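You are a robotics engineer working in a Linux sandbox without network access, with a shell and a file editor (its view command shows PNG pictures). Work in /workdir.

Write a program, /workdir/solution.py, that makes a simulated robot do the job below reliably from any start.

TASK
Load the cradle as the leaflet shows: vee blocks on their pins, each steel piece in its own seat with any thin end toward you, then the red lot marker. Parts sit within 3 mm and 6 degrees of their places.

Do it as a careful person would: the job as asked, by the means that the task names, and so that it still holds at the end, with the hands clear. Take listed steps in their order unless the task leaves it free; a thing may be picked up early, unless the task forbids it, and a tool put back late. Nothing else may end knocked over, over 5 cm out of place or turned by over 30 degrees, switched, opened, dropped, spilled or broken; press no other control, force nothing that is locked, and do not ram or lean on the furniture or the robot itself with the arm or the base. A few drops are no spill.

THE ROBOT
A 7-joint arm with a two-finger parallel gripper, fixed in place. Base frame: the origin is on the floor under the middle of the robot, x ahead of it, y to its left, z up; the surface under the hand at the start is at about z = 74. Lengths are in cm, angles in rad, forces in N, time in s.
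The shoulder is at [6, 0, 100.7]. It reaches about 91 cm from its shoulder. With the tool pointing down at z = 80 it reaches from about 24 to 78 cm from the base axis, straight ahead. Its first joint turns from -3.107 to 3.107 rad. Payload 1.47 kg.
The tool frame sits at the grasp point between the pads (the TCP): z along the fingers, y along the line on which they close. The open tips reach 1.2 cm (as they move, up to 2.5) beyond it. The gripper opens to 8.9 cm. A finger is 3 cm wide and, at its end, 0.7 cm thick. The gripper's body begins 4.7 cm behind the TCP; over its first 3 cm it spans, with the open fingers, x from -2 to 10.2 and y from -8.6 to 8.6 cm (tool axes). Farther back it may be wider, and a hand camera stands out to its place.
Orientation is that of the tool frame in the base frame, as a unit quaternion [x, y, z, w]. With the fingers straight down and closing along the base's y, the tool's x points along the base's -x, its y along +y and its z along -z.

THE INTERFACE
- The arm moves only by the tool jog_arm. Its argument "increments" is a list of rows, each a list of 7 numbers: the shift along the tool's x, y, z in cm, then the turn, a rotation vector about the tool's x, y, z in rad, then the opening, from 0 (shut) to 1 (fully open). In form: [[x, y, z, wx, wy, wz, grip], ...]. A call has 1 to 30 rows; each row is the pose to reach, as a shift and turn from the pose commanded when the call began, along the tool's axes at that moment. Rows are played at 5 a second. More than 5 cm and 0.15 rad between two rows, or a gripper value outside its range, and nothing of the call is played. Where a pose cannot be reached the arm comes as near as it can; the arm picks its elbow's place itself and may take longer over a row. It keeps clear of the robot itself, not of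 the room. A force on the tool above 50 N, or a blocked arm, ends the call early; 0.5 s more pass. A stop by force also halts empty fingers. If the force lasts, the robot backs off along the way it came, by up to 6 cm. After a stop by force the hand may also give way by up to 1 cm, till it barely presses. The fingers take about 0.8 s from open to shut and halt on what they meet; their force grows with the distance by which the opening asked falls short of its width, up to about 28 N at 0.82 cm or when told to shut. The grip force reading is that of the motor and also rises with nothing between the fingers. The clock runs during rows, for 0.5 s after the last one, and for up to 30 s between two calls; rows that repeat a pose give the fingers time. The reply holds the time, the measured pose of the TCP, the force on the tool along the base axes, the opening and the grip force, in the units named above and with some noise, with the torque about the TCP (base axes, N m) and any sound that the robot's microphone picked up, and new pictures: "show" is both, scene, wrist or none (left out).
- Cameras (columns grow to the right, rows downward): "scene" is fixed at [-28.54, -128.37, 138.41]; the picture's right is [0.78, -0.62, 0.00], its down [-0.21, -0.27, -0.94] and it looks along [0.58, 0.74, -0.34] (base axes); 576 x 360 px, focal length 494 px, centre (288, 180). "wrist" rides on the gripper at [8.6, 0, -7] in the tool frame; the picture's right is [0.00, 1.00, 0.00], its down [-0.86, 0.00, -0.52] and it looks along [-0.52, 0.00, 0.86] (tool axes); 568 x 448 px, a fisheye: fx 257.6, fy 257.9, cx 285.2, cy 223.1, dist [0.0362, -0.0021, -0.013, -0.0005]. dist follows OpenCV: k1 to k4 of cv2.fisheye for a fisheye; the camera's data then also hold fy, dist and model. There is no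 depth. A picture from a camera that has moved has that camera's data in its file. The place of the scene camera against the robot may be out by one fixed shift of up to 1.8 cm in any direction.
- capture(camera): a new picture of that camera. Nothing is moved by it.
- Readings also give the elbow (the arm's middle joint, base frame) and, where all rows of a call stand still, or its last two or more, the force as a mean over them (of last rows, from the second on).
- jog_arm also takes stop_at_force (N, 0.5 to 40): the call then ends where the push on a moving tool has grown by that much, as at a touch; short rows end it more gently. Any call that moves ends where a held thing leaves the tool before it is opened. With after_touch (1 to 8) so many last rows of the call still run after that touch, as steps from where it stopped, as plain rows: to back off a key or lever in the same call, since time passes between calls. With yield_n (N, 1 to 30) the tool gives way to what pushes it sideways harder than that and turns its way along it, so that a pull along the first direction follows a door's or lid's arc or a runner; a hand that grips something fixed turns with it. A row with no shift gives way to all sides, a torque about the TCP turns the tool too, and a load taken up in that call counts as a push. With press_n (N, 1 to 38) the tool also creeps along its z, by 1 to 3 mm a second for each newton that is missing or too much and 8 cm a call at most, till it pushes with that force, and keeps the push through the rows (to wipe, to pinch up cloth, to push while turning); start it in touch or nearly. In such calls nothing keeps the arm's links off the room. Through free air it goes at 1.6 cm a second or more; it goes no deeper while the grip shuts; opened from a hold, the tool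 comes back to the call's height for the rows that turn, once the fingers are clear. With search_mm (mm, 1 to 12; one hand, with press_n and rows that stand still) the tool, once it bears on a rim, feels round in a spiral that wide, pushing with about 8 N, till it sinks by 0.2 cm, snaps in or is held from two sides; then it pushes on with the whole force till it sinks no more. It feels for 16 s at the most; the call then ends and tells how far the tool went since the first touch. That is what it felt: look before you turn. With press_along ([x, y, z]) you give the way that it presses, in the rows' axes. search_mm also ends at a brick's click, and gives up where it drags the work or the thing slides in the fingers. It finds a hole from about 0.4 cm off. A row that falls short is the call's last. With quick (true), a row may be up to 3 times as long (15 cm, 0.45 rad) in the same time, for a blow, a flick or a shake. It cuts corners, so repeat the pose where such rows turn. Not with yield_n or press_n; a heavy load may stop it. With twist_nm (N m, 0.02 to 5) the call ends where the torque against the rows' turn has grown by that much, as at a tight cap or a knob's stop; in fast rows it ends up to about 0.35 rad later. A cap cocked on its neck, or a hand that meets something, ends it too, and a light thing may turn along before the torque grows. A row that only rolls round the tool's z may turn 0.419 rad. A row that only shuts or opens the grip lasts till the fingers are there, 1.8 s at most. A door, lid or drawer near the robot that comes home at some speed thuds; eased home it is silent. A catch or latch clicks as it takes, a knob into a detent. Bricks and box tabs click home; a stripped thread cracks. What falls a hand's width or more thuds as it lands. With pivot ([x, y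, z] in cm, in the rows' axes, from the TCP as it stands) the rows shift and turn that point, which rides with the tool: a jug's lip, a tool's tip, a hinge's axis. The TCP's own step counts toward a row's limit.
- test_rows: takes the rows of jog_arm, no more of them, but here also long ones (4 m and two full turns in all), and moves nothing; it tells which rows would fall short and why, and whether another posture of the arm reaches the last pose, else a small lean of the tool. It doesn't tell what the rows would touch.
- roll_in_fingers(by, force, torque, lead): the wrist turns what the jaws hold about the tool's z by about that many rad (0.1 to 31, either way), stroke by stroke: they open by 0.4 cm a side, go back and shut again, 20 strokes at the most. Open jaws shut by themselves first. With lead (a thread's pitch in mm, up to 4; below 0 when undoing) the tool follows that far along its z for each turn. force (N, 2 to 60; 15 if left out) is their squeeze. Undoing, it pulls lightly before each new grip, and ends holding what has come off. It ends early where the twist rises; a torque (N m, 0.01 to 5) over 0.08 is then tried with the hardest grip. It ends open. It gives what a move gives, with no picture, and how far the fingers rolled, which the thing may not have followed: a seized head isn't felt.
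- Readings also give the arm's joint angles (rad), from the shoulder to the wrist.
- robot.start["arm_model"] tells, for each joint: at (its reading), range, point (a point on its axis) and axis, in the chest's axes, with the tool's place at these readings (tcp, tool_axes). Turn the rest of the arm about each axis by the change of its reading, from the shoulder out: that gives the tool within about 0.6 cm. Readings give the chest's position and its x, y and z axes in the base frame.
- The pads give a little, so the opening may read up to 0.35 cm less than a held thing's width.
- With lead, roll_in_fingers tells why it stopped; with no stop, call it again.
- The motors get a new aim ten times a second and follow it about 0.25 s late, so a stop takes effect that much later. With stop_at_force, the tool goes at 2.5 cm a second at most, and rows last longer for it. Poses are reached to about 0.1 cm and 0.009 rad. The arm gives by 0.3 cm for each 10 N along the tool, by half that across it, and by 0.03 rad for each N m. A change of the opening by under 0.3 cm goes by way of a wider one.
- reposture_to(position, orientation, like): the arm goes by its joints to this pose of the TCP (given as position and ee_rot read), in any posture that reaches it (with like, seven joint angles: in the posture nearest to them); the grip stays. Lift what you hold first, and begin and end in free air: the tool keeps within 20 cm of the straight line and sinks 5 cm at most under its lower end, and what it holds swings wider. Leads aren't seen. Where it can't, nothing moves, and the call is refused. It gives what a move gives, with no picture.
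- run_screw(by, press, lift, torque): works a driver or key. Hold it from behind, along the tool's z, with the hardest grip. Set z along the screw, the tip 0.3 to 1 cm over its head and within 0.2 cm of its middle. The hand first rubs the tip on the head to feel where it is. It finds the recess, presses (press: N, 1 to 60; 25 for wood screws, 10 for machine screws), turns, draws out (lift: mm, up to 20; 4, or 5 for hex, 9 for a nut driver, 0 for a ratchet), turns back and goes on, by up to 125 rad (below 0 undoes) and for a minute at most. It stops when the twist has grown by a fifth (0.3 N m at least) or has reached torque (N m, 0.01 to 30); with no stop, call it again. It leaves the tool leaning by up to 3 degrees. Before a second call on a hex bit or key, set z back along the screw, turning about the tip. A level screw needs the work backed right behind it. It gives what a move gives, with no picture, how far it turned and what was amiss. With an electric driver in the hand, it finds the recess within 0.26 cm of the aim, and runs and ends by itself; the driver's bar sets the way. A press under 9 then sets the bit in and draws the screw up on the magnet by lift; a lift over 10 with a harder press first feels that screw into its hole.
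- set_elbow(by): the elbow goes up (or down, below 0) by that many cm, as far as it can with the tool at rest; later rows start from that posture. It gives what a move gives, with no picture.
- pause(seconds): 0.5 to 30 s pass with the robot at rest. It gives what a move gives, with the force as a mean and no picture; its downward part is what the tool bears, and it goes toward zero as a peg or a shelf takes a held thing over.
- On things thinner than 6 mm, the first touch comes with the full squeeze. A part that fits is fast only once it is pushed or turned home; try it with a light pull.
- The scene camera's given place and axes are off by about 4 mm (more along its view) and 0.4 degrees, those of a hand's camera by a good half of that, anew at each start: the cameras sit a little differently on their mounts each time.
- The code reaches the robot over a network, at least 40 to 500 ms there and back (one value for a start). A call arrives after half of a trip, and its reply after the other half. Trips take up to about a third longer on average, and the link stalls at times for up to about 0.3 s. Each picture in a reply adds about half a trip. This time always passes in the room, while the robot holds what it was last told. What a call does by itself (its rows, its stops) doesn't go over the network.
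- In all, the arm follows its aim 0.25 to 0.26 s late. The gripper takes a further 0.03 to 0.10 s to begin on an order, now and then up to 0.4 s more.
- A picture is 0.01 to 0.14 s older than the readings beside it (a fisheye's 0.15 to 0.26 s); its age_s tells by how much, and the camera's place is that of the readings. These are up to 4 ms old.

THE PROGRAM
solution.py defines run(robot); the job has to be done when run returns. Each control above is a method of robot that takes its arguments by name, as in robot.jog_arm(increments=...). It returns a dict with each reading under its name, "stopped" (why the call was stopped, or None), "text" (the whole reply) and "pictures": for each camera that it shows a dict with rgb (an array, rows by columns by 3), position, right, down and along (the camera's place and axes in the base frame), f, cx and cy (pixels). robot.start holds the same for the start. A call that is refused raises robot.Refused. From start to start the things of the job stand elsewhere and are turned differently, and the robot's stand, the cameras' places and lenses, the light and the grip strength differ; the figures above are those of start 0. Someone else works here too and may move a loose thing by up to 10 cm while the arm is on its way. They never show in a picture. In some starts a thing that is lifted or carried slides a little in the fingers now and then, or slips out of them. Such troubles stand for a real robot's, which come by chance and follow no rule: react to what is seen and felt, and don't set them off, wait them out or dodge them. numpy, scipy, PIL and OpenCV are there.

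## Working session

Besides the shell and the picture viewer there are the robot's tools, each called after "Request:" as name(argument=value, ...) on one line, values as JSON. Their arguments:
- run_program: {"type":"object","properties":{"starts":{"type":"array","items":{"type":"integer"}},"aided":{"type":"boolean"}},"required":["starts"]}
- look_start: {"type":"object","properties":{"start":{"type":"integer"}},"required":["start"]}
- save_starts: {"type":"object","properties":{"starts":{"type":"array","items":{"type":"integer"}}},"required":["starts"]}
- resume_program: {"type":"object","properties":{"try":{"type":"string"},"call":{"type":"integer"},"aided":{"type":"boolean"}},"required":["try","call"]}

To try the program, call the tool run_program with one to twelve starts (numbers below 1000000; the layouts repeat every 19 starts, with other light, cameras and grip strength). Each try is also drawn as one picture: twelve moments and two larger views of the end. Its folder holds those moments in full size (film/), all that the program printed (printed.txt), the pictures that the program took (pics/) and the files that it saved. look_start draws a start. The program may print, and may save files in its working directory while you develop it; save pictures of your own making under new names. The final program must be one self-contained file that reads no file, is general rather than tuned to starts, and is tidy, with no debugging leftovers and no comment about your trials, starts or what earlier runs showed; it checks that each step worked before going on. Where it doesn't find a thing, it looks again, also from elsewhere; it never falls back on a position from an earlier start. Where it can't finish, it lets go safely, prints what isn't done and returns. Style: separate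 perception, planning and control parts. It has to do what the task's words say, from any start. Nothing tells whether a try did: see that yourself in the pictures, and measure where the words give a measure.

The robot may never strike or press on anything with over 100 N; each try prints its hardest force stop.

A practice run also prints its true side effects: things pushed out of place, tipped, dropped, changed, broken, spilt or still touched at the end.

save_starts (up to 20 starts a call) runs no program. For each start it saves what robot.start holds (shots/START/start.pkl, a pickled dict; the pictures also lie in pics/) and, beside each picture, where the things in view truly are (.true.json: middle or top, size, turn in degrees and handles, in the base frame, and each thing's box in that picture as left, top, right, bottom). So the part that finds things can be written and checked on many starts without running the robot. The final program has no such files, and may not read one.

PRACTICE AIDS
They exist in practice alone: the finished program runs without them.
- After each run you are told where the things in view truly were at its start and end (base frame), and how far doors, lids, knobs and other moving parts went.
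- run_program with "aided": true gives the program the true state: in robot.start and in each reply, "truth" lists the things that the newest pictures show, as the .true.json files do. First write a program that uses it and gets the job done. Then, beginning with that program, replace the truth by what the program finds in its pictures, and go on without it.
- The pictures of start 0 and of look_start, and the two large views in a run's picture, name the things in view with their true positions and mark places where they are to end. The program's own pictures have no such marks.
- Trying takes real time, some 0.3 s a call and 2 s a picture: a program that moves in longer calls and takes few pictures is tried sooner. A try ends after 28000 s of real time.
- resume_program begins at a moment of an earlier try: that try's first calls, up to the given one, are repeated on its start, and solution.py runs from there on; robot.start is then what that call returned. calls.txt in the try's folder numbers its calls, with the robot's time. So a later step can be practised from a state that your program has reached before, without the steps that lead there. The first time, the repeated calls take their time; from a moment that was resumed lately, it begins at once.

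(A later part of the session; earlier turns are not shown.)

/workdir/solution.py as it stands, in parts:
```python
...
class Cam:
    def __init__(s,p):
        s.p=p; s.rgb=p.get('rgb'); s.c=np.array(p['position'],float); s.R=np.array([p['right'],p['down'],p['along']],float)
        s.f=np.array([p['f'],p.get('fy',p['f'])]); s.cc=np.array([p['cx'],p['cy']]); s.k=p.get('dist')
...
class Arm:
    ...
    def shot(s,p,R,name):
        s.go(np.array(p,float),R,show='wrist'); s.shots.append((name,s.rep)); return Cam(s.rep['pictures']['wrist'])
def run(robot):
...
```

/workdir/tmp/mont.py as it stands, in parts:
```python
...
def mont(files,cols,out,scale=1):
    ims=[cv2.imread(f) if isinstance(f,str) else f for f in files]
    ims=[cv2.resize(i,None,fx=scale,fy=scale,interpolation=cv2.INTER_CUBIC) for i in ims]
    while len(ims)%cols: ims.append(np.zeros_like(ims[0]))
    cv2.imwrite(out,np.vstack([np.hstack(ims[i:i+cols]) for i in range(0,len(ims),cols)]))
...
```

View /workdir/tmp/m1.png

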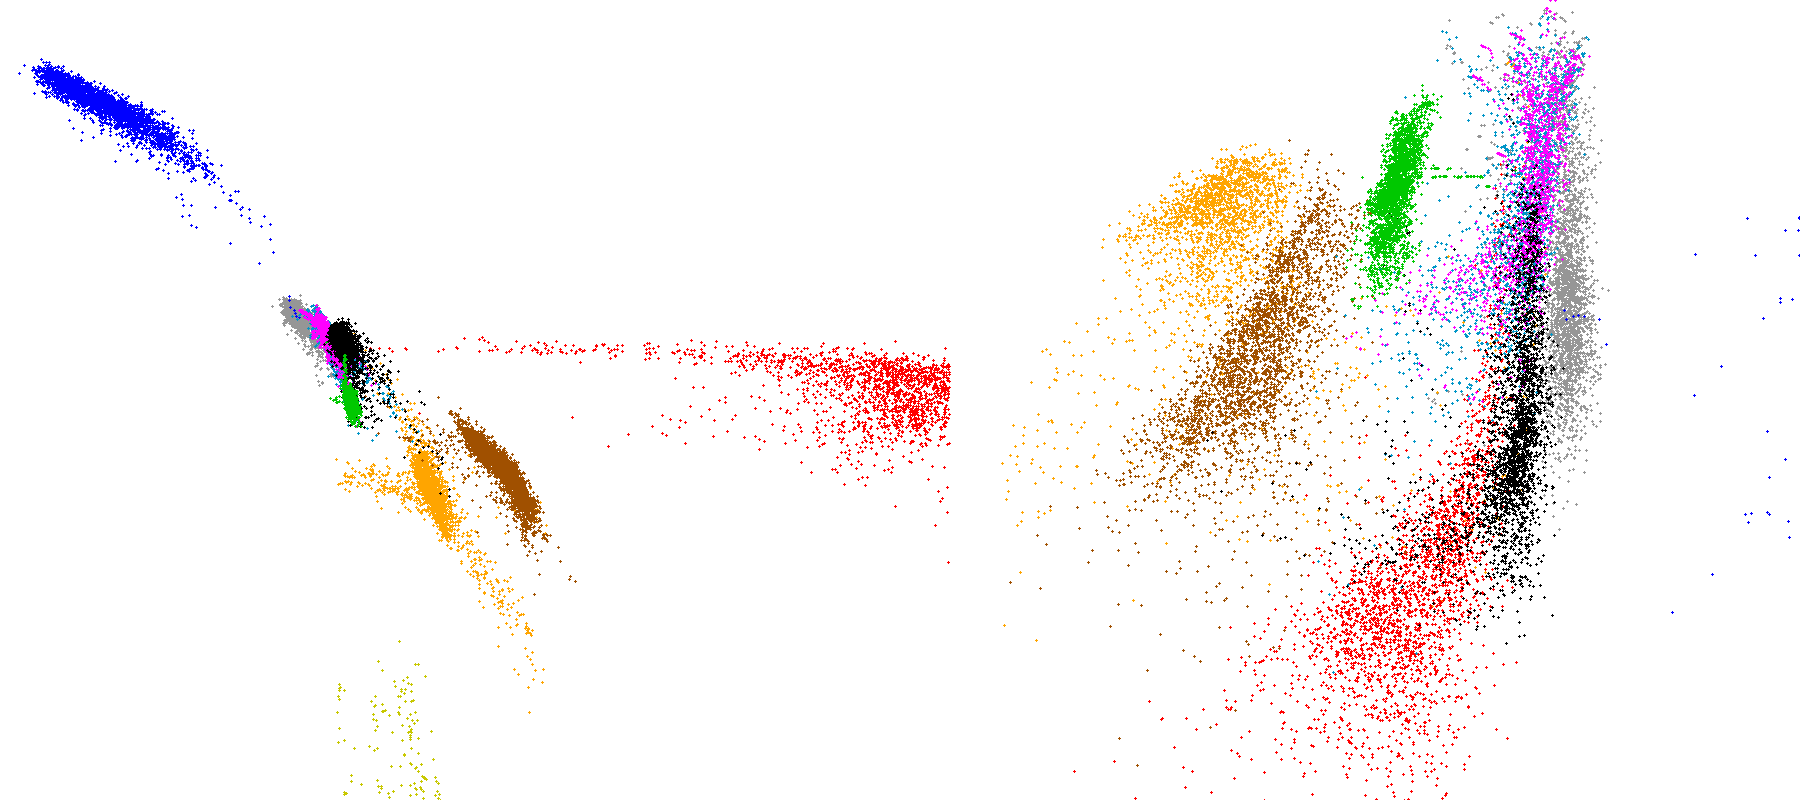

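```bash
cd /workdir; cat > src/0_models.py <<'E'
"""Load the cradle as its leaflet shows: vee blocks, steel pieces, lot marker.

The file has five parts: models of the things, perception, planning, control and
the job that ties them together. Lengths are in cm, angles in rad, forces in N.
"""
from collections import namedtuple
from itertools import product

import cv2
import numpy as np
from scipy.spatial import ConvexHull
from scipy.spatial.transform import Rotation

# =============================================================================
# Models: poses, solids, and the shapes of the things and of the hand
# =============================================================================

X, Y, Z = np.eye(3)


def unit(v):
    return v / (np.linalg.norm(v, axis=-1, keepdims=True) + 1e-12)


def turn(rotation_vector):
    return Rotation.from_rotvec(rotation_vector).as_matrix()


def turn_vector(matrix):
    return Rotation.from_matrix(matrix).as_rotvec()


def angle_between(a, b):
    return np.arctan2(np.linalg.norm(np.cross(a, b)), np.dot(a, b))


def swing(a, b):
    """The shortest rotation vector that takes direction a to direction b."""
    return unit(np.cross(a, b)) * angle_between(a, b)


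def ramp(value, low, high):
    """0 at low, 1 at high, and level beyond them."""
    return np.clip((value - low) / (high - low), 0, 1)


def grid(*axes):
    return np.stack(np.meshgrid(*axes, indexing="ij"), -1)


class Pose:
    """A rigid transform: position p and rotation matrix R."""

    def __init__(self, p=(0, 0, 0), R=np.eye(3)):
        self.p, self.R = np.array(p, float), np.array(R, float)

    def __matmul__(self, other):
        return Pose(self.apply(other.p), self.R @ other.R)

    def inverse(self):
        return Pose(-self.p @ self.R, self.R.T)

    def apply(self, points):
        return np.asarray(points, float) @ self.R.T + self.p

    def local(self, points):
        return (np.asarray(points, float) - self.p) @ self.R

    def shifted(self, by):
        return Pose(self.p + by, self.R)

    def turned(self, rotation_vector, about=None):
        R, about = turn(rotation_vector), self.p if about is None else about
        return Pose(about + R @ (self.p - about), R @ self.R)


def line_points(a, b, spacing):
    """Points spread along a segment, with their directions."""
    a, b = np.array(a, float), np.array(b, float)
    count = max(1, int(np.linalg.norm(b - a) / spacing))
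    steps = (np.arange(count)[:, None] + 0.5) / count
    return np.hstack([a + steps * (b - a), np.tile(unit(b - a), (count, 1))])


def box(xs, ys, zs):
    return np.array(list(product(xs, ys, zs)), float)


def ring(radius, z, count=16):
    angles = np.arange(count) * 2 * np.pi / count
    return np.c_[radius * np.cos(angles), radius * np.sin(angles), np.full(count, z)]


def drum(z0, z1, radius, count=16):
    return np.vstack([ring(radius, z0, count), ring(radius, z1, count)])


def prism_edges(corners, depth, spacing):
    """Edge points of a polygon that is drawn out along the vector depth."""
    corners = np.array(corners, float)
    segments = []
    for a, b in zip(corners, np.roll(corners, -1, 0)):
        segments += [(a, b), (a + depth, b + depth), (a, a + depth)]
    return np.vstack([line_points(a, b, spacing) for a, b in segments])


class Solid:
    """A union of convex pieces, with points on its sharp edges."""

    def __init__(self, pieces, edges=np.zeros((0, 6)), steps=()):
        self.pieces, self.edges, self.steps = pieces, edges, steps
        self.corners = np.vstack(pieces)
        self.radius = np.linalg.norm(self.corners, axis=1).max()
        faces = [np.unique(ConvexHull(piece).equations.round(5), axis=0) for piece in pieces]
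        most = max(map(len, faces))
        faces = np.array([np.resize(f, (most, 4)) for f in faces], np.float32).transpose(1, 0, 2)
        self.normals, self.offsets = faces[..., :3], faces[..., 3:]

    @classmethod
    def turned(cls, steps, spacing=0.4):
        """A round part along z; each step is (from, to, radius)."""
        circles = []
        for z0, z1, radius in steps:
            for z in (z0, z1):
                points = ring(radius, z, int(2 * np.pi * radius / (0.6 * spacing)))
                circles.append(np.hstack([points, unit(np.cross(Z, points))]))
        return cls([drum(*step) for step in steps], np.vstack(circles), steps)

    def distance(self, points):
        """Signed distance of points from the surface; it never overestimates."""
        return (self.normals @ points.T.astype(np.float32) + self.offsets).max(0).min(0)

    def first_hit(self, origin, directions, grow=0.0):
        """Where rays enter the solid, in lengths of their directions; inf for a miss."""
        slope = self.normals @ directions.T.astype(np.float32)
        height = self.normals @ origin[:, None].astype(np.float32) + self.offsets - np.float32(grow)
        with np.errstate(divide="ignore", invalid="ignore"):
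            at = -height / slope
        enter = np.where(slope < 0, at, 0).max(0)
        leave = np.where(slope >= 0, at, np.inf).min(0)
        return np.where(enter < leave, enter, np.inf).min(0)

    def outline(self, eye):
        """Edge points seen from eye, their outward directions and which are silhouette."""
        edges = [self.edges]
        away = np.hypot(eye[0], eye[1])
        for z0, z1, radius in self.steps:
            for side in (-1, 1) if away > radius else ():
                angle = np.arctan2(eye[1], eye[0]) + side * np.arccos(radius / away)
                foot = radius * np.array([np.cos(angle), np.sin(angle), 0])
                edges.append(line_points(foot + z0 * Z, foot + z1 * Z, 0.35))
        edges = np.vstack(edges)
        edges = edges[self.first_hit(eye, edges[:, :3] - eye, -0.02) > 1]
        points = edges[:, :3]
        across = unit(np.cross(edges[:, 3:], points - eye))
        ahead, behind = (np.isinf(self.first_hit(eye, points + s * across - eye)) for s in (0.06, -0.06))
        across[behind] *= -1
        keep = ~(ahead & behind)
        return points[keep], across[keep], (ahead | behind)[keep]


def vee_block(height):
    """A block with its origin in the middle of its foot, long along x."""
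    half, flat, notch = 2.2, 1.9, height - 1.1
    profile = [(-half, 0), (half, 0), (half, height), (flat, height),
               (0, notch), (-flat, height), (-half, height)]
    wing = [(-0.5, 0), (half, 0), (half, height), (flat, height), (0, notch), (-0.5, notch - 0.3)]
    pieces = [np.array([(side * x, y, z) for x, z in wing for y in (-1, 1)]) for side in (-1, 1)]
    return Solid(pieces, prism_edges([(x, -1, z) for x, z in profile], 2 * Y, 0.28))


# The cradle's frame lies on the bench under its middle: x away from the robot, y to the left.
RAIL_X, RAIL_TOP, BAR_Y, BAR_HALF = 4.2, 2.4, 16.9, 1.1
SEAT_PITCH, PIN_GAP, PIN_HEIGHT, MARKER_PIN_HEIGHT = 6.2, 2.6, 0.8, 1.4


def cradle_solid():
    x0, x1, y0, y1 = RAIL_X - BAR_HALF, RAIL_X + BAR_HALF, BAR_Y - BAR_HALF, BAR_Y + BAR_HALF
    pieces = [box((s * x0, s * x1), (-y1, y1), (0, RAIL_TOP)) for s in (-1, 1)]
    pieces += [box((-x1, x1), (s * y0, s * y1), (0, RAIL_TOP)) for s in (-1, 1)]
    rims = [[(-x, -y, 0), (x, -y, 0), (x, y, 0), (-x, y, 0)] for x, y in ((x0, y0), (x1, y1))]
    return Solid(pieces, np.vstack([prism_edges(rim, RAIL_TOP * Z, 0.6) for rim in rims]))


Kind = namedtuple("Kind", "name colour solid")
LOW = Kind("low vee block", "blue", vee_block(2.6))
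HIGH = Kind("high vee block", "yellow", vee_block(3.29))
MARKER = Kind("lot marker", "red", Solid.turned([(0, 3.2, 1.3), (3.2, 4.4, 0.85)]))
DARK = Kind("dark round blank", "steel", Solid.turned([(-6.5, 6.5, 1.4)]))
BRIGHT = Kind("bright round blank", "steel", Solid.turned([(-6.2, 6.2, 1.3)]))
STEPPED = Kind("rusty stepped blank", "rust", Solid.turned([(-6.5, 2.7, 1.5), (2.7, 6.5, 0.9)]))
SHAFT = Kind("flanged shaft", "steel", Solid.turned([(-6.65, -5.85, 1.7), (-5.85, 5.4, 1.2), (5.4, 6.65, 1.0)]))
CRADLE = Kind("cradle", "steel", cradle_solid())


class Body:
    """A thing of some kind at some pose."""

    def __init__(self, kind, pose):
        self.kind, self.solid, self.pose = kind, kind.solid, pose

    def distance(self, points):
        return self.solid.distance(self.pose.local(points))

    def first_hit(self, origin, directions, grow=0.0):
        return self.solid.first_hit(self.pose.local(origin), directions @ self.pose.R, grow)


def finger_reach(opening):
    """How far the fingertips stand beyond the TCP; they move on an arc."""
    return np.interp(opening, [0, 2.2, 4.5, 6.7, 8.9], [2.5, 2.5, 2.35, 1.95, 1.25])


def finger_boxes(opening):
    """Tip, pad and knuckle of both fingers in the tool frame."""
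    inner, tip = opening / 2, finger_reach(opening)
    sections = ((1.5, 0.7, 0.0, 2.0), (1.5, 1.25, 2.0, 4.3), (1.7, 1.9, 4.3, 7.2))
    return [box((-half, half), (side * inner, side * (inner + thick)), (tip - far, tip - near))
            for side in (-1, 1) for half, thick, near, far in sections]


E
cat > src/1_percept.py <<'E'
# =============================================================================
# Perception: pictures, colours, and the fitting of models to edges
# =============================================================================


class Camera:
    """What is learnt about the hand camera during a run."""

    def __init__(self):
        self.error = np.zeros(10)  # shift, turn, focal length, centre, edge bias
        self.bench_tint = None


class View:
    """One picture of the hand camera."""

    def __init__(self, picture, camera, tool, opening):
        self.picture, self.camera, self.tool, self.opening = picture, camera, tool, opening
        self.rgb = cv2.GaussianBlur(picture["rgb"].astype(np.float32), (0, 0), 0.6)
        self.apply_calibration()
        self.usable = self._free_of_hand()
        self._evidence = {}

    def apply_calibration(self):
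        picture, error = self.picture, self.camera.error
        U, _, V = np.linalg.svd(np.array([picture["right"], picture["down"], picture["along"]]).T)
        self.pose = Pose(picture["position"], U @ V) @ Pose(error[:3], turn(error[3:6]))
        self.focal = np.array([picture["f"], picture["fy"]]) * (1 + error[6])
        self.centre = np.array([picture["cx"], picture["cy"]]) + error[7:9]

    def _distortion(self, angle):
        return np.polyval([*self.picture["dist"][::-1], 1], np.minimum(angle, 1.3) ** 2)

    def project(self, points):
        q = self.pose.local(points)
        off_axis = np.hypot(q[..., 0], q[..., 1]) + 1e-9
        angle = np.arctan2(off_axis, q[..., 2])
        return q[..., :2] * (angle * self._distortion(angle) / off_axis)[..., None] * self.focal + self.centre

    def mask(self, pieces, grow=0):
        """The pixels that convex pieces cover, widened by some pixels."""
        mask = np.zeros(self.rgb.shape[:2], np.uint8)
        for corners in pieces:
            sights = unit(corners - self.pose.p)
            axes = turn(swing(Z, sights.mean(0) + 1e-6))
            flat = sights @ axes
            if flat[:, 2].min() < 0.05 or (sights @ self.pose.R[:, 2]).max() < 0.3:
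                continue
            rim = corners[cv2.convexHull((flat[:, :2] / flat[:, 2:]).astype(np.float32), returnPoints=False)[:, 0]]
            rim = np.linspace(rim, np.roll(rim, -1, 0), 10, endpoint=False, axis=1).reshape(-1, 3)
            cv2.fillPoly(mask, [np.round(self.project(rim) * 8).astype(np.int32)], 1, shift=3)
        if grow:
            mask = cv2.dilate(mask, cv2.getStructuringElement(cv2.MORPH_ELLIPSE, (2 * grow + 1,) * 2))
        return mask > 0

    def cover(self, bodies, grow=0):
        return self.mask([b.pose.apply(piece) for b in bodies for piece in b.solid.pieces], grow)

    def _free_of_hand(self):
        rows, columns = np.indices(self.rgb.shape[:2])
        across, down = (columns - self.centre[0]) / self.focal[0], (rows - self.centre[1]) / self.focal[1]
        fingers = self.mask([self.tool.apply(b) for b in finger_boxes(self.opening)], 4)
        linkage = (down > 0.44) & (np.abs(across) > 0.055 * self.opening)
        return (np.hypot(across, down) < 1.08) & (down < 0.63) & ~fingers & ~linkage

    def chroma(self):
        """Log ratios of red and of blue to green."""
        logs = np.log(self.rgb + 4)
        return logs[..., ::2] - logs[..., 1:2]

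    def evidence(self, colour):
        """For each pixel, from 0 to 1: is it of this material? Colours count from the bench's."""
        if colour not in self._evidence:
            red, blue = np.moveaxis(self.chroma() - self.camera.bench_tint, -1, 0)
            value = COLOURS[colour](red, blue)
            if colour == "steel":
                value = np.where(self.rgb[..., 1] > 249, np.minimum(value, 0.5), value)
            self._evidence[colour] = value.astype(np.float32)
        return self._evidence[colour]


COLOURS = {
    "blue": lambda r, b: ramp(b - r, 0.36, 0.66),
    "yellow": lambda r, b: ramp(-b - 1.5 * r, 0.15, 0.45),
    "red": lambda r, b: ramp(r + b, 0.25, 0.45) * ramp(r, 0.25, 0.45),
    "rust": lambda r, b: ramp(r + 0.6 * b, 0.1, 0.17) * ramp(r, 0.1, 0.2) * ramp(r + b, 0.42, 0.3),
    "wood": lambda r, b: ramp(r - b, 0.1, 0.22) * ramp(r + 0.6 * b, 0.17, 0.1) * ramp(-b - 1.5 * r, 0.4, 0.2),
    "steel": lambda r, b: ramp(b, 0.035, 0.09) * ramp(b - r, 0.6, 0.4) * ramp(r, 0.2, 0.1),
    "bench": lambda r, b: ramp(np.hypot(1.5 * r, b), 0.09, 0.05),
}


def sample(image, pixels):
    """Bilinear values of an image at an array of pixel positions; 0 outside."""
    pixels = np.asarray(pixels, np.float32)
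    if image.dtype == bool:
        return sample(image.view(np.uint8), np.round(pixels)) > 0
    if pixels.size == 0:
        return np.zeros(pixels.shape[:-1] + image.shape[2:], image.dtype)
    values = cv2.remap(image, pixels.reshape(len(pixels), -1, 2), None, cv2.INTER_LINEAR)
    return values.reshape(pixels.shape[:-1] + image.shape[2:])


def bench_tint(view, height):
    """The commonest light colour within the arm's reach is that of the bench."""
    pixels = view.project(grid(np.arange(25, 90), np.arange(-60, 60), [height]).reshape(-1, 3))
    rgb = sample(view.rgb, pixels)
    light = sample(view.usable, pixels) & (rgb.max(1) < 250) & (rgb[:, 2] < 1.15 * rgb[:, 0]) & (rgb[:, 1] > 50)
    tints = sample(view.chroma(), pixels)[light]
    seeds = tints[::max(1, len(tints) // 200)]
    tint = seeds[(np.linalg.norm(seeds[:, None] - tints, axis=2) < 0.03).sum(1).argmax()]
    for _ in range(5):
        tint = tints[np.linalg.norm(tints - tint, axis=1) < 0.05].mean(0)
    return tint


def hidden(eye, points, bodies, grow=0.15):
    """Which of the points lie behind or in one of the bodies."""
    rays = points - eye
    sights = unit(rays)
    result = np.zeros(len(points), bool)
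    for body in bodies:
        near = np.linalg.norm(np.cross(sights, body.pose.p - eye), axis=1) < body.solid.radius + grow
        if near.any():
            result[near] |= body.first_hit(eye, rays[near], grow) < 1
    return result


Edges = namedtuple("Edges", "points pixels normals pull outer offset weight")


def measure_edges(view, body, others, reach, by_colour):
    """Find the picture's edges next to the body's, up to reach pixels away.

    offset is how many pixels they lie farther out; pull is how many pixels a
    model edge moves outward for each cm of shift in the base frame.
    """
    points, across, outer = body.solid.outline(body.pose.local(view.pose.p))
    points, across = body.pose.apply(points), across @ body.pose.R.T
    pixels = view.project(points)
    keep = sample(view.usable, pixels) & (outer | (not by_colour))
    keep[keep] = ~hidden(view.pose.p, points[keep], others)
    points, across, outer, pixels = points[keep], across[keep], outer[keep], pixels[keep]
    if len(points) < 4:
        return None
    jacobian = np.stack([(view.project(points + 0.01 * axis) - pixels) / 0.01 for axis in (X, Y, Z)], -1)
    along = unit(np.einsum("nij,nj->ni", jacobian, np.cross(across, points - view.pose.p)))
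    normals = along[:, ::-1] * [1, -1]
    normals *= np.sign(np.einsum("ni,nij,nj->n", normals, jacobian, across))[:, None]

    gap = 3 if by_colour else 1
    steps = np.arange(-2 * reach - gap, 2 * reach + gap + 1) / 2
    lines = pixels[:, None] + steps[:, None] * normals[:, None]
    image = view.evidence(body.kind.colour) if by_colour else view.rgb
    profile = sum(sample(image, lines + side * along[:, None]) for side in (-1, 0, 1)) / 3
    drop = profile[:, :-2 * gap] - profile[:, 2 * gap:]
    if by_colour:
        strength, enough = drop, (0.15, 0.5)
    else:
        grey = drop.mean(-1, keepdims=True)
        strength, enough = np.linalg.norm(drop - 0.6 * grey, axis=-1), (1.5, 5.0)
    usable = sample(view.usable, lines)
    strength = strength * (usable[:, :-2 * gap] & usable[:, 2 * gap:])
    before, here, after = strength[:, :-2], strength[:, 1:-1], strength[:, 2:]
    steps = steps[gap + 1:-gap - 1]
    merit = here * (here >= before) * (here > after) * np.exp(-0.5 * (steps / (0.8 * reach)) ** 2)
    best = np.arange(len(points)), merit.argmax(1)
    bend = np.minimum(before[best] - 2 * here[best] + after[best], -1e-6)
    offset = steps[best[1]] + 0.25 * np.clip((before[best] - after[best]) / bend, -1, 1)
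    weight = ramp(here[best], *enough) * (merit[best] > 0)
    return Edges(points, pixels, normals, np.einsum("ni,nij->nj", normals, jacobian), outer, offset, weight)


def robust_step(jacobian, offset, weight, noise, prior_offset, prior_spread):
    """One step of a least-squares fit that discounts outliers and respects a prior."""
    stiffness = 1 / np.asarray(prior_spread, float) ** 2
    step = np.zeros(jacobian.shape[1])
    for scale in noise * np.array([4, 2, 1, 1, 1]):
        w = weight / (1 + ((offset - jacobian @ step) / scale) ** 2) ** 2 / (3 * noise) ** 2
        step = np.linalg.solve(jacobian.T @ (w[:, None] * jacobian) + np.diag(stiffness),
                               jacobian.T @ (w * offset) + stiffness * prior_offset)
    return step


# A stage of a fit: how many pixels to search, by colour or by contrast, and the noise to expect.
COARSE = ((14, True, 4.0), (10, True, 3.0), (6, True, 2.0), (4, True, 1.5))
FINE = ((3, False, 1.0), (2, False, 0.7), (2, False, 0.6))


def fit(body, views, others, spread, stages, anchor=None, axes=np.eye(3)):
    """Move a body onto its edges; spread is its freedom from anchor along and about axes."""
    anchor = anchor or body.pose
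    for reach, by_colour, noise in stages:
        rows = []
        for view in views:
            e = measure_edges(view, body, others, reach, by_colour)
            if e:
                rows.append(np.c_[e.pull @ axes, np.cross(e.points - body.pose.p, e.pull) @ axes, e.offset, e.weight])
        if not rows:
            break
        rows = np.vstack(rows)
        back = np.r_[(anchor.p - body.pose.p) @ axes, turn_vector(anchor.R @ body.pose.R.T) @ axes]
        step = robust_step(rows[:, :6], rows[:, 6], rows[:, 7], noise, back, spread)
        body.pose = body.pose.turned(axes @ step[3:]).shifted(axes @ step[:3])
    return body


def calibrate(camera, views, bodies, others, stages, lens=1.0):
    """Fit the camera's mounting and the places of bodies that stand on the bench together."""
    spread = np.r_[0.3, 0.3, 0.5, [0.006] * 3, 0.005 * lens, [1.0 * lens] * 2, 0.3, 1.0, [1.0, 1.0, 0.2] * len(bodies)]
    for reach, by_colour, noise in stages:
        rows = []
        for view, (index, body) in product(views, enumerate(bodies)):
            e = measure_edges(view, body, [b for b in bodies + others if b is not body], reach, by_colour)
            if not e:
                continue
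            row = np.zeros((len(e.points), len(spread) + 2))
            row[:, 0:3] = -e.pull @ view.pose.R
            row[:, 3:6] = -np.cross(e.points - view.pose.p, e.pull) @ view.pose.R
            row[:, 6] = (e.normals * (e.pixels - view.centre)).sum(1)
            row[:, 7:11] = np.c_[e.normals, e.outer, e.pull[:, 2]]
            row[:, 11 + 3 * index:14 + 3 * index] = np.c_[e.pull[:, :2], np.cross(e.points - body.pose.p, e.pull)[:, 2]]
            row[:, -2:] = np.c_[e.offset, e.weight]
            rows.append(row)
        rows = np.vstack(rows)
        back = np.r_[-camera.error, np.zeros(len(spread) - 10)]
        step = robust_step(rows[:, :-2], rows[:, -2] - rows[:, 9] * camera.error[9], rows[:, -1], noise, back, spread)
        camera.error = camera.error + step[:10]
        for body, (x, y, yaw) in zip(bodies, step[11:].reshape(-1, 3)):
            body.pose = body.pose.turned(yaw * Z).shifted([x, y, step[10]])
        for view in views:
            view.apply_calibration()


E
cat > dev/lib.py <<'E'
import glob,pickle,sys,time
sys.path.append('/workdir/tmp'); from mont import mont
exec(compile(''.join(open(f).read() for f in sorted(glob.glob('/workdir/src/*.py'))),'/workdir/solution.py','exec'))
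np.set_printoptions(suppress=True,precision=3,linewidth=200)
KINDS={k.name:k for k in (LOW,HIGH,MARKER,DARK,BRIGHT,STEPPED,SHAFT)}
def mkview(r,cam): return View(r['pictures']['wrist'],cam,Pose(r['position'],Rotation.from_quat(r['ee_rot']).as_matrix()),r['opening'])
def load(s):
    b,st,sh=pickle.load(open(f'/workdir/data/s{s}.pkl','rb'))
    th={}
    for r in [st]+[r for n,r in sh]:
        for t in r['truth']:
            if not any(u['name']==t['name'] and np.linalg.norm(np.subtract(u['centre'],t['centre']))<1 for u in th.values()): th[len(th)]=t
    cam=Camera(); V=[mkview(r,cam) for n,r in sh]; cam.bench_tint=bench_tint(V[0],74)
    return b,cam,V,list(th.values())
def draw(v,bodies,scale=2,mask=False):
    im=v.picture['rgb'][:,:,::-1].copy()
    if mask: im[~v.usable]=im[~v.usable]//2+np.uint8([0,60,0])
    im=cv2.resize(im,None,fx=scale,fy=scale,interpolation=cv2.INTER_CUBIC)
    for b in bodies:
        p,a,o=b.solid.outline(b.pose.local(v.pose.p))
        for (x,y),oo in zip((v.project(b.pose.apply(p))+.5)*scale-.5,o):
            if abs(x)<5000 and abs(y)<5000: cv2.circle(im,(int(round(x)),int(round(y))),1 if scale>1.4 else 0,(0,255,0) if oo else (255,0,255),-1)
    return im
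def crop(v,bodies,size=300,half=None):
    uv=v.project(bodies[0].pose.apply(bodies[0].solid.corners)); c=(uv.max(0)+uv.min(0))/2; h=half or np.ptp(uv,axis=0).max()/2*1.25+5
    sc=min(size/(2*h),8); im=draw(v,bodies,sc)
    return cv2.getRectSubPix(im,(size,size),tuple(map(float,np.round(c*sc))))
E
cat > dev/t4.py <<'E'
from lib import *
out={}
for s in map(int,sys.argv[1:]):
    b,cam,V,th=load(s); t0=time.time()
    cr=Body(CRADLE,Pose([b[1],b[2],74],turn(b[3]*Z)))
    T=[t for t in th if 'vee' in t['name']]
    B=[Body(KINDS[t['name']],Pose([*t['centre'][:2],74],turn(np.radians(t['yaw'])*Z))) for t in T]
    calibrate(cam,V,[cr]+B,[],COARSE+FINE+FINE[-1:])
    d=np.array([x.pose.p[:2]-t['centre'][:2] for x,t in zip(B,T)])
    print(s,cam.error*[1,1,1,1e3,1e3,1e3,1e3,1,1,1],cr.pose.p,turn_vector(cr.pose.R)[2].round(4),d.mean(0),d.std(0),round(time.time()-t0,1))
    pickle.dump((cam.error,[(x.kind.name,x.pose.p,x.pose.R) for x in [cr]+B]),open(f'../data/c{s}.pkl','wb'))
mont([draw(V[i],[cr]+B,1.7,True) for i in (3,8,11,13)],2,'../tmp/m1.png')
E
cd dev; python3 t4.py 1 2 3 0
```

```text
1 [ 0.096  0.096  0.251 -2.729 -2.295 -2.44   0.626 -0.027 -0.164 -0.218] [ 59.003 -10.897  74.134] 0.0007 [-0.049  0.065] [0.03  0.036] 1.3
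2 [ 0.252 -0.115  0.064 -0.755 -0.639  2.164  1.651 -0.419 -0.149 -0.159] [ 49.065 -25.858  74.137] 0.001 [-0.042  0.113] [0.027 0.039] 1.2
3 [ 0.371  0.211  0.344  0.937 -0.371 -2.159  0.469 -0.811 -0.075 -0.117] [ 49.14  -15.858  74.194] 0.0008 [0.056 0.149] [0.027 0.041] 1.2
0 [ 0.14  -0.051  0.566 -1.531 -4.373 -2.481  0.915 -0.194 -0.494 -0.151] [ 59.14  -10.942  74.072] 0.001 [0.051 0.022] [0.031 0.032] 1.2
```

View /workdir/tmp/m1.png

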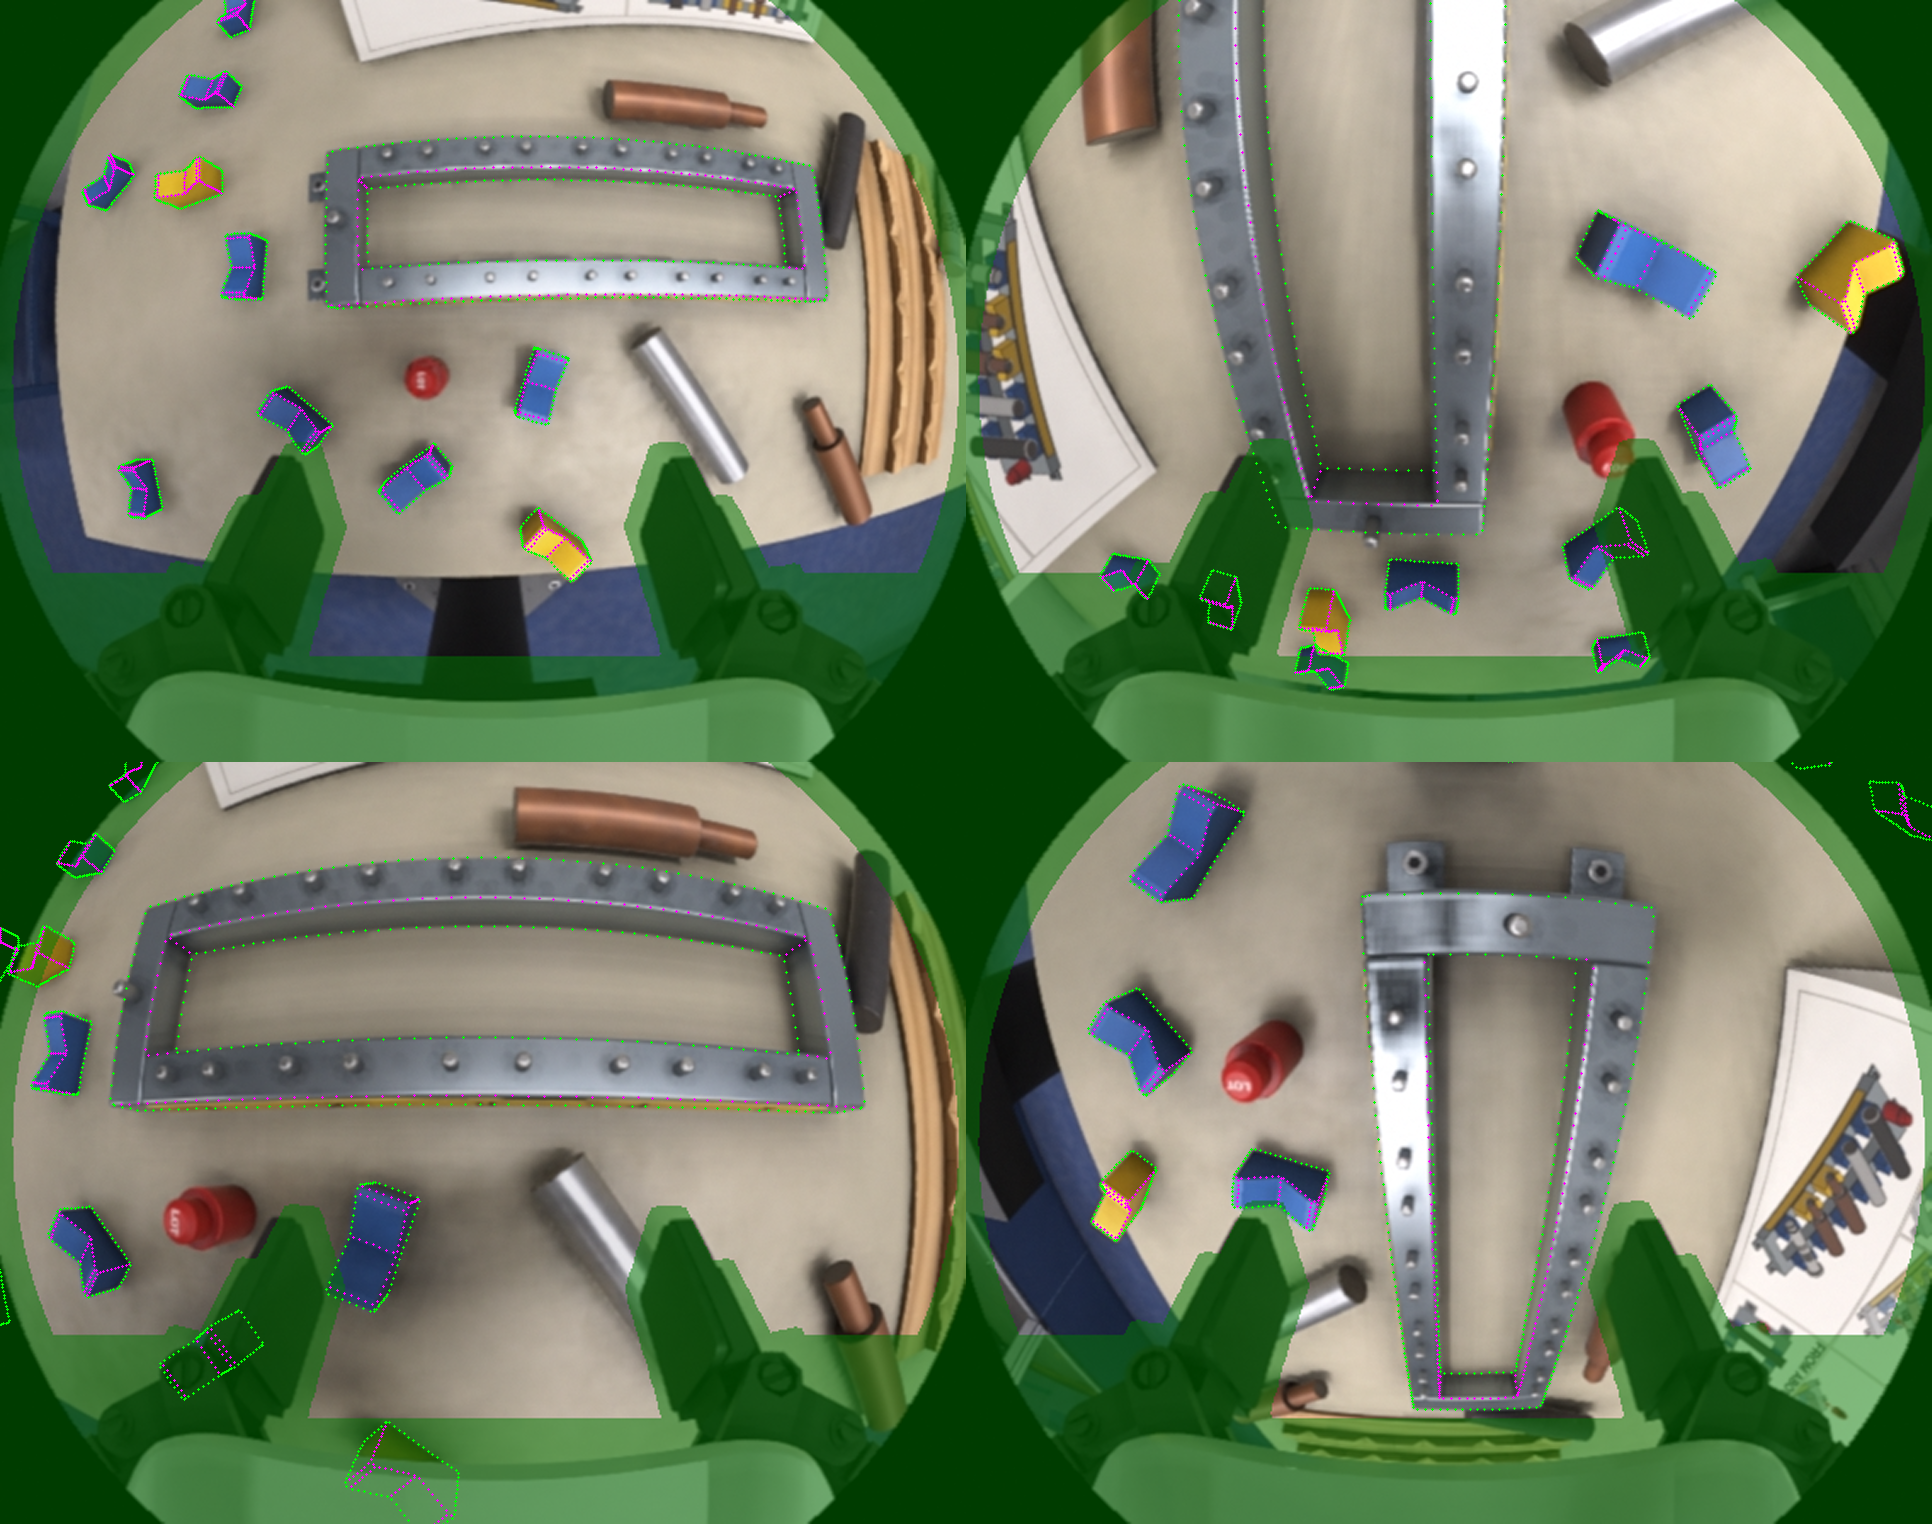

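```bash
cd /workdir/dev; cat >> lib.py <<'E'
def loadcal(s):
    b,cam,V,th=load(s); cam.error,L=pickle.load(open(f'/workdir/data/c{s}.pkl','rb'))
    for v in V: v.apply_calibration(); v.usable=v._free_of_hand()
    return cam,V,th,[Body({**KINDS,'cradle':CRADLE}[n],Pose(p,R)) for n,p,R in L]
E
cat > t5.py <<'E'
from lib import *
names='bl bw hlow hhigh flat nlow nhigh | xo_t xi_t yo_t yi_t top xo_b xi_b yo_b yi_b front_b'.replace('| ','').split()
allr=[]
for s in range(0,19,2):
    cam,V,th,B=loadcal(s); rows=[]; n=11+3*len(B)
    for view,(index,body) in product(V[1:],enumerate(B)):
        e=measure_edges(view,body,[b for b in B if b is not body],2,False)
        if not e: continue
        row=np.zeros((len(e.points),n+len(names)+2))
        row[:, 0:3] = -e.pull @ view.pose.R
        row[:, 3:6] = -np.cross(e.points - view.pose.p, e.pull) @ view.pose.R
        row[:, 6] = (e.normals * (e.pixels - view.centre)).sum(1)
        row[:, 7:11] = np.c_[e.normals, e.outer, e.pull[:, 2]]
        row[:, 11 + 3 * index:14 + 3 * index] = np.c_[e.pull[:, :2], np.cross(e.points - body.pose.p, e.pull)[:, 2]]
        x,y,z=body.pose.local(e.points).T; gx,gy,gz=(e.pull@body.pose.R).T; gx=gx*np.sign(x); gy=gy*np.sign(y); ax=abs(x); ay=abs(y)
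        if index:
            lo=body.kind is LOW; H=body.solid.corners[:,2].max(); t=np.clip(ax/1.9,0,1); top=(z>0.01)&(ax<2.19)|(z>H-.01)
            row[:,n:n+7]=np.c_[gx*(ax>2.19),gy*(ay>.99),gz*top*t*lo,gz*top*t*(not lo),gx*top*t*(ax<2.0),gz*top*(1-t)*lo,gz*top*(1-t)*(not lo)]
        else:
            t=z>RAIL_TOP-.01; b=z<.01; xo=ax>RAIL_X+BAR_HALF-.01; yo=ay>BAR_Y+BAR_HALF-.01; xi=abs(ax-RAIL_X+BAR_HALF)<.01; yi=abs(ay-BAR_Y+BAR_HALF)<.01
            row[:,n+7:-2]=np.c_[gx*xo*t,gx*xi*t,gy*yo*t,gy*yi*t,gz*t,gx*xo*b,gx*xi*b,gy*yo*b,gy*yi*b,gx*xo*b*(x<0)]
        row[:,-2:]=np.c_[e.offset-e.outer*cam.error[9],e.weight]; rows.append(row)
    rows=np.vstack(rows); spread=np.r_[0.3,0.3,0.5,[0.006]*3,0.005,1,1,.3,1,[1,1,.2]*len(B),[.2]*len(names)]
    st=robust_step(rows[:,:-2],rows[:,-2],rows[:,-1],.6,np.r_[-cam.error,np.zeros(len(spread)-10)],spread)
    allr.append(np.r_[st[n:],B[0].pose.p[2]+st[10],(cam.error+st[:10])[6:10]*[1e3,1,1,1]])
    if s<5:
        print(s,'mad',np.median(abs(rows[:,-2])))
        for v in V[7:]:
            c=Body(CRADLE,B[0].pose); fit(c,[v],B[1:],[1,1,1,1e-4,1e-4,.1],FINE); print('   ',c.pose.p-B[0].pose.p,turn_vector(c.pose.R@B[0].pose.R.T)[2].round(4))
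for nm,m,sd in zip(names+['z','f','cx','cy','bias'],np.mean(allr,0),np.std(allr,0)): print(nm,m.round(3),sd.round(3),end=' | ')
E
python3 t4.py $(seq 4 18); python3 t5.py
```

```text
4 [-0.076  0.02  -0.591 -2.262 -1.846 -1.598 -0.004 -0.649 -0.6   -0.16 ] [ 59.146 -15.937  74.128] 0.0021 [0.034 0.018] [0.02  0.032] 1.3
5 [ 0.039  0.209 -0.037  0.523  1.327  0.394 -0.283 -0.553 -0.161 -0.108] [44.088 19.092 74.137] 0.0014 [0.045 0.059] [0.031 0.021] 1.3
6 [ 0.138  0.138 -0.552  2.425  1.712 -0.111 -0.822 -0.14  -0.362 -0.171] [ 54.033 -20.999  74.105] 0.0007 [-0.022 -0.009] [0.069 0.034] 1.1
7 [ 0.02   0.1   -0.158  1.094  6.008 -3.448 -1.177  0.06  -0.572 -0.173] [ 53.996 -10.941  74.112] 0.0003 [-0.064  0.097] [0.031 0.052] 1.1
8 [-0.056 -0.149  0.164 -0.155 -2.223  0.8   -0.319 -0.48  -0.198 -0.113] [ 58.99  -10.947  74.109] 0.0009 [-0.075  0.015] [0.025 0.033] 1.1
9 [ 0.166  0.07   0.038 -0.516  1.471 -0.305  0.408 -0.302 -0.975 -0.169] [ 54.02  -21.038  74.079] -0.0003 [-0.063 -0.094] [0.02  0.031] 1.1
10 [-0.029 -0.116 -0.104 -2.698  1.903  0.299 -1.817 -0.828 -0.302 -0.074] [ 49.133 -21.004  74.042] 0.0011 [0.049 0.02 ] [0.045 0.03 ] 1.0
11 [-0.052  0.01   0.327  1.233 -1.116  0.555 -0.679 -0.425 -0.521 -0.123] [ 59.039 -11.092  74.039] 0.0 [ 0.029 -0.082] [0.024 0.038] 1.1
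12 [ 0.177 -0.081 -0.174  2.673  0.372 -2.223 -0.274 -0.408 -0.17  -0.092] [ 59.051 -16.017  74.125] 0.0008 [-0.016 -0.032] [0.035 0.032] 1.2
13 [-0.053 -0.001  0.382  3.777 -1.06   0.787 -0.941 -0.342 -0.399 -0.135] [54.128  8.943 74.046] 0.0015 [ 0.049 -0.054] [0.028 0.033] 1.2
14 [-0.106  0.248 -0.087 -2.033 -0.339 -2.736  0.339 -0.173  0.193 -0.083] [64.063 -5.958 74.202] 0.0009 [-0.016 -0.002] [0.021 0.024] 1.1
15 [ 0.123  0.035  0.42   1.058 -3.228 -3.09   0.453 -0.124 -0.695 -0.161] [54.121 -6.009 74.005] 0.0005 [ 0.088 -0.014] [0.024 0.04 ] 1.1
16 [-0.003  0.446 -0.541 -0.64   3.597  1.506  0.084 -0.082 -0.201 -0.117] [ 49.096 -20.867  74.18 ] 0.0008 [0.028 0.144] [0.033 0.028] 1.1
17 [-0.042  0.099  0.118  0.265 -0.526 -2.715 -1.182 -0.256 -0.152 -0.066] [53.066 23.305 74.164] 0.7857 [-0.031 -0.048] [0.032 0.018] 1.1
18 [ 0.036  0.075  0.083  0.311  0.224 -2.447 -1.46  -0.53  -0.017 -0.052] [ 49.047 -10.907  74.167] 0.0013 [-0.032  0.08 ] [0.021 0.013] 1.1
0 mad 0.397738890590845
    [-0.028 -0.083  0.   ] -0.0025
    [-0.02  -0.029 -0.01 ] -0.0031
    [-0.042 -0.006  0.066] 0.0013
    [-0.015  0.024 -0.092] 0.0009
    [-0.052  0.033  0.021] 0.0008
    [-0.011 -0.233 -0.124] -0.0006
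    [-0.011  0.002  0.003] 0.0
2 mad 0.4041013514720948
    [ 0.039 -0.081  0.11 ] 0.0023
    [-0.037 -0.053  0.029] -0.0032
    [-0.093  0.037  0.088] 0.002
    [ 0.033 -0.016 -0.006] 0.0034
    [-0.097  0.029  0.076] 0.0007
    [-0.077 -0.3   -0.181] 0.0002
    [-0.001 -0.03  -0.098] 0.0018
4 mad 0.4221925626009361
    [-0.014 -0.097 -0.001] -0.0017
    [-0.049 -0.114  0.082] -0.0057
    [-0.06  -0.023  0.075] 0.0017
    [ 0.035  0.034 -0.066] -0.0009
    [-0.084  0.021  0.08 ] -0.0
    [-0.035 -0.248 -0.155] -0.0001
    [ 0.025 -0.045 -0.191] 0.0002
bl -0.016 0.004 | bw -0.01 0.005 | hlow -0.08 0.008 | hhigh -0.065 0.021 | flat -0.077 0.053 | nlow 0.053 0.012 | nhigh 0.047 0.021 | xo_t 0.016 0.011 | xi_t -0.041 0.01 | yo_t 0.092 0.015 | yi_t 0.02 0.029 | top -0.06 0.024 | xo_b -0.04 0.039 | xi_b -0.034 0.021 | yo_b 0.105 0.042 | yi_b 0.046 0.029 | front_b 0.137 0.041 | z 74.157 0.047 | f -0.347 0.658 | cx -0.319 0.205 | cy -0.096 0.246 | bias -0.035 0.063 | 
```

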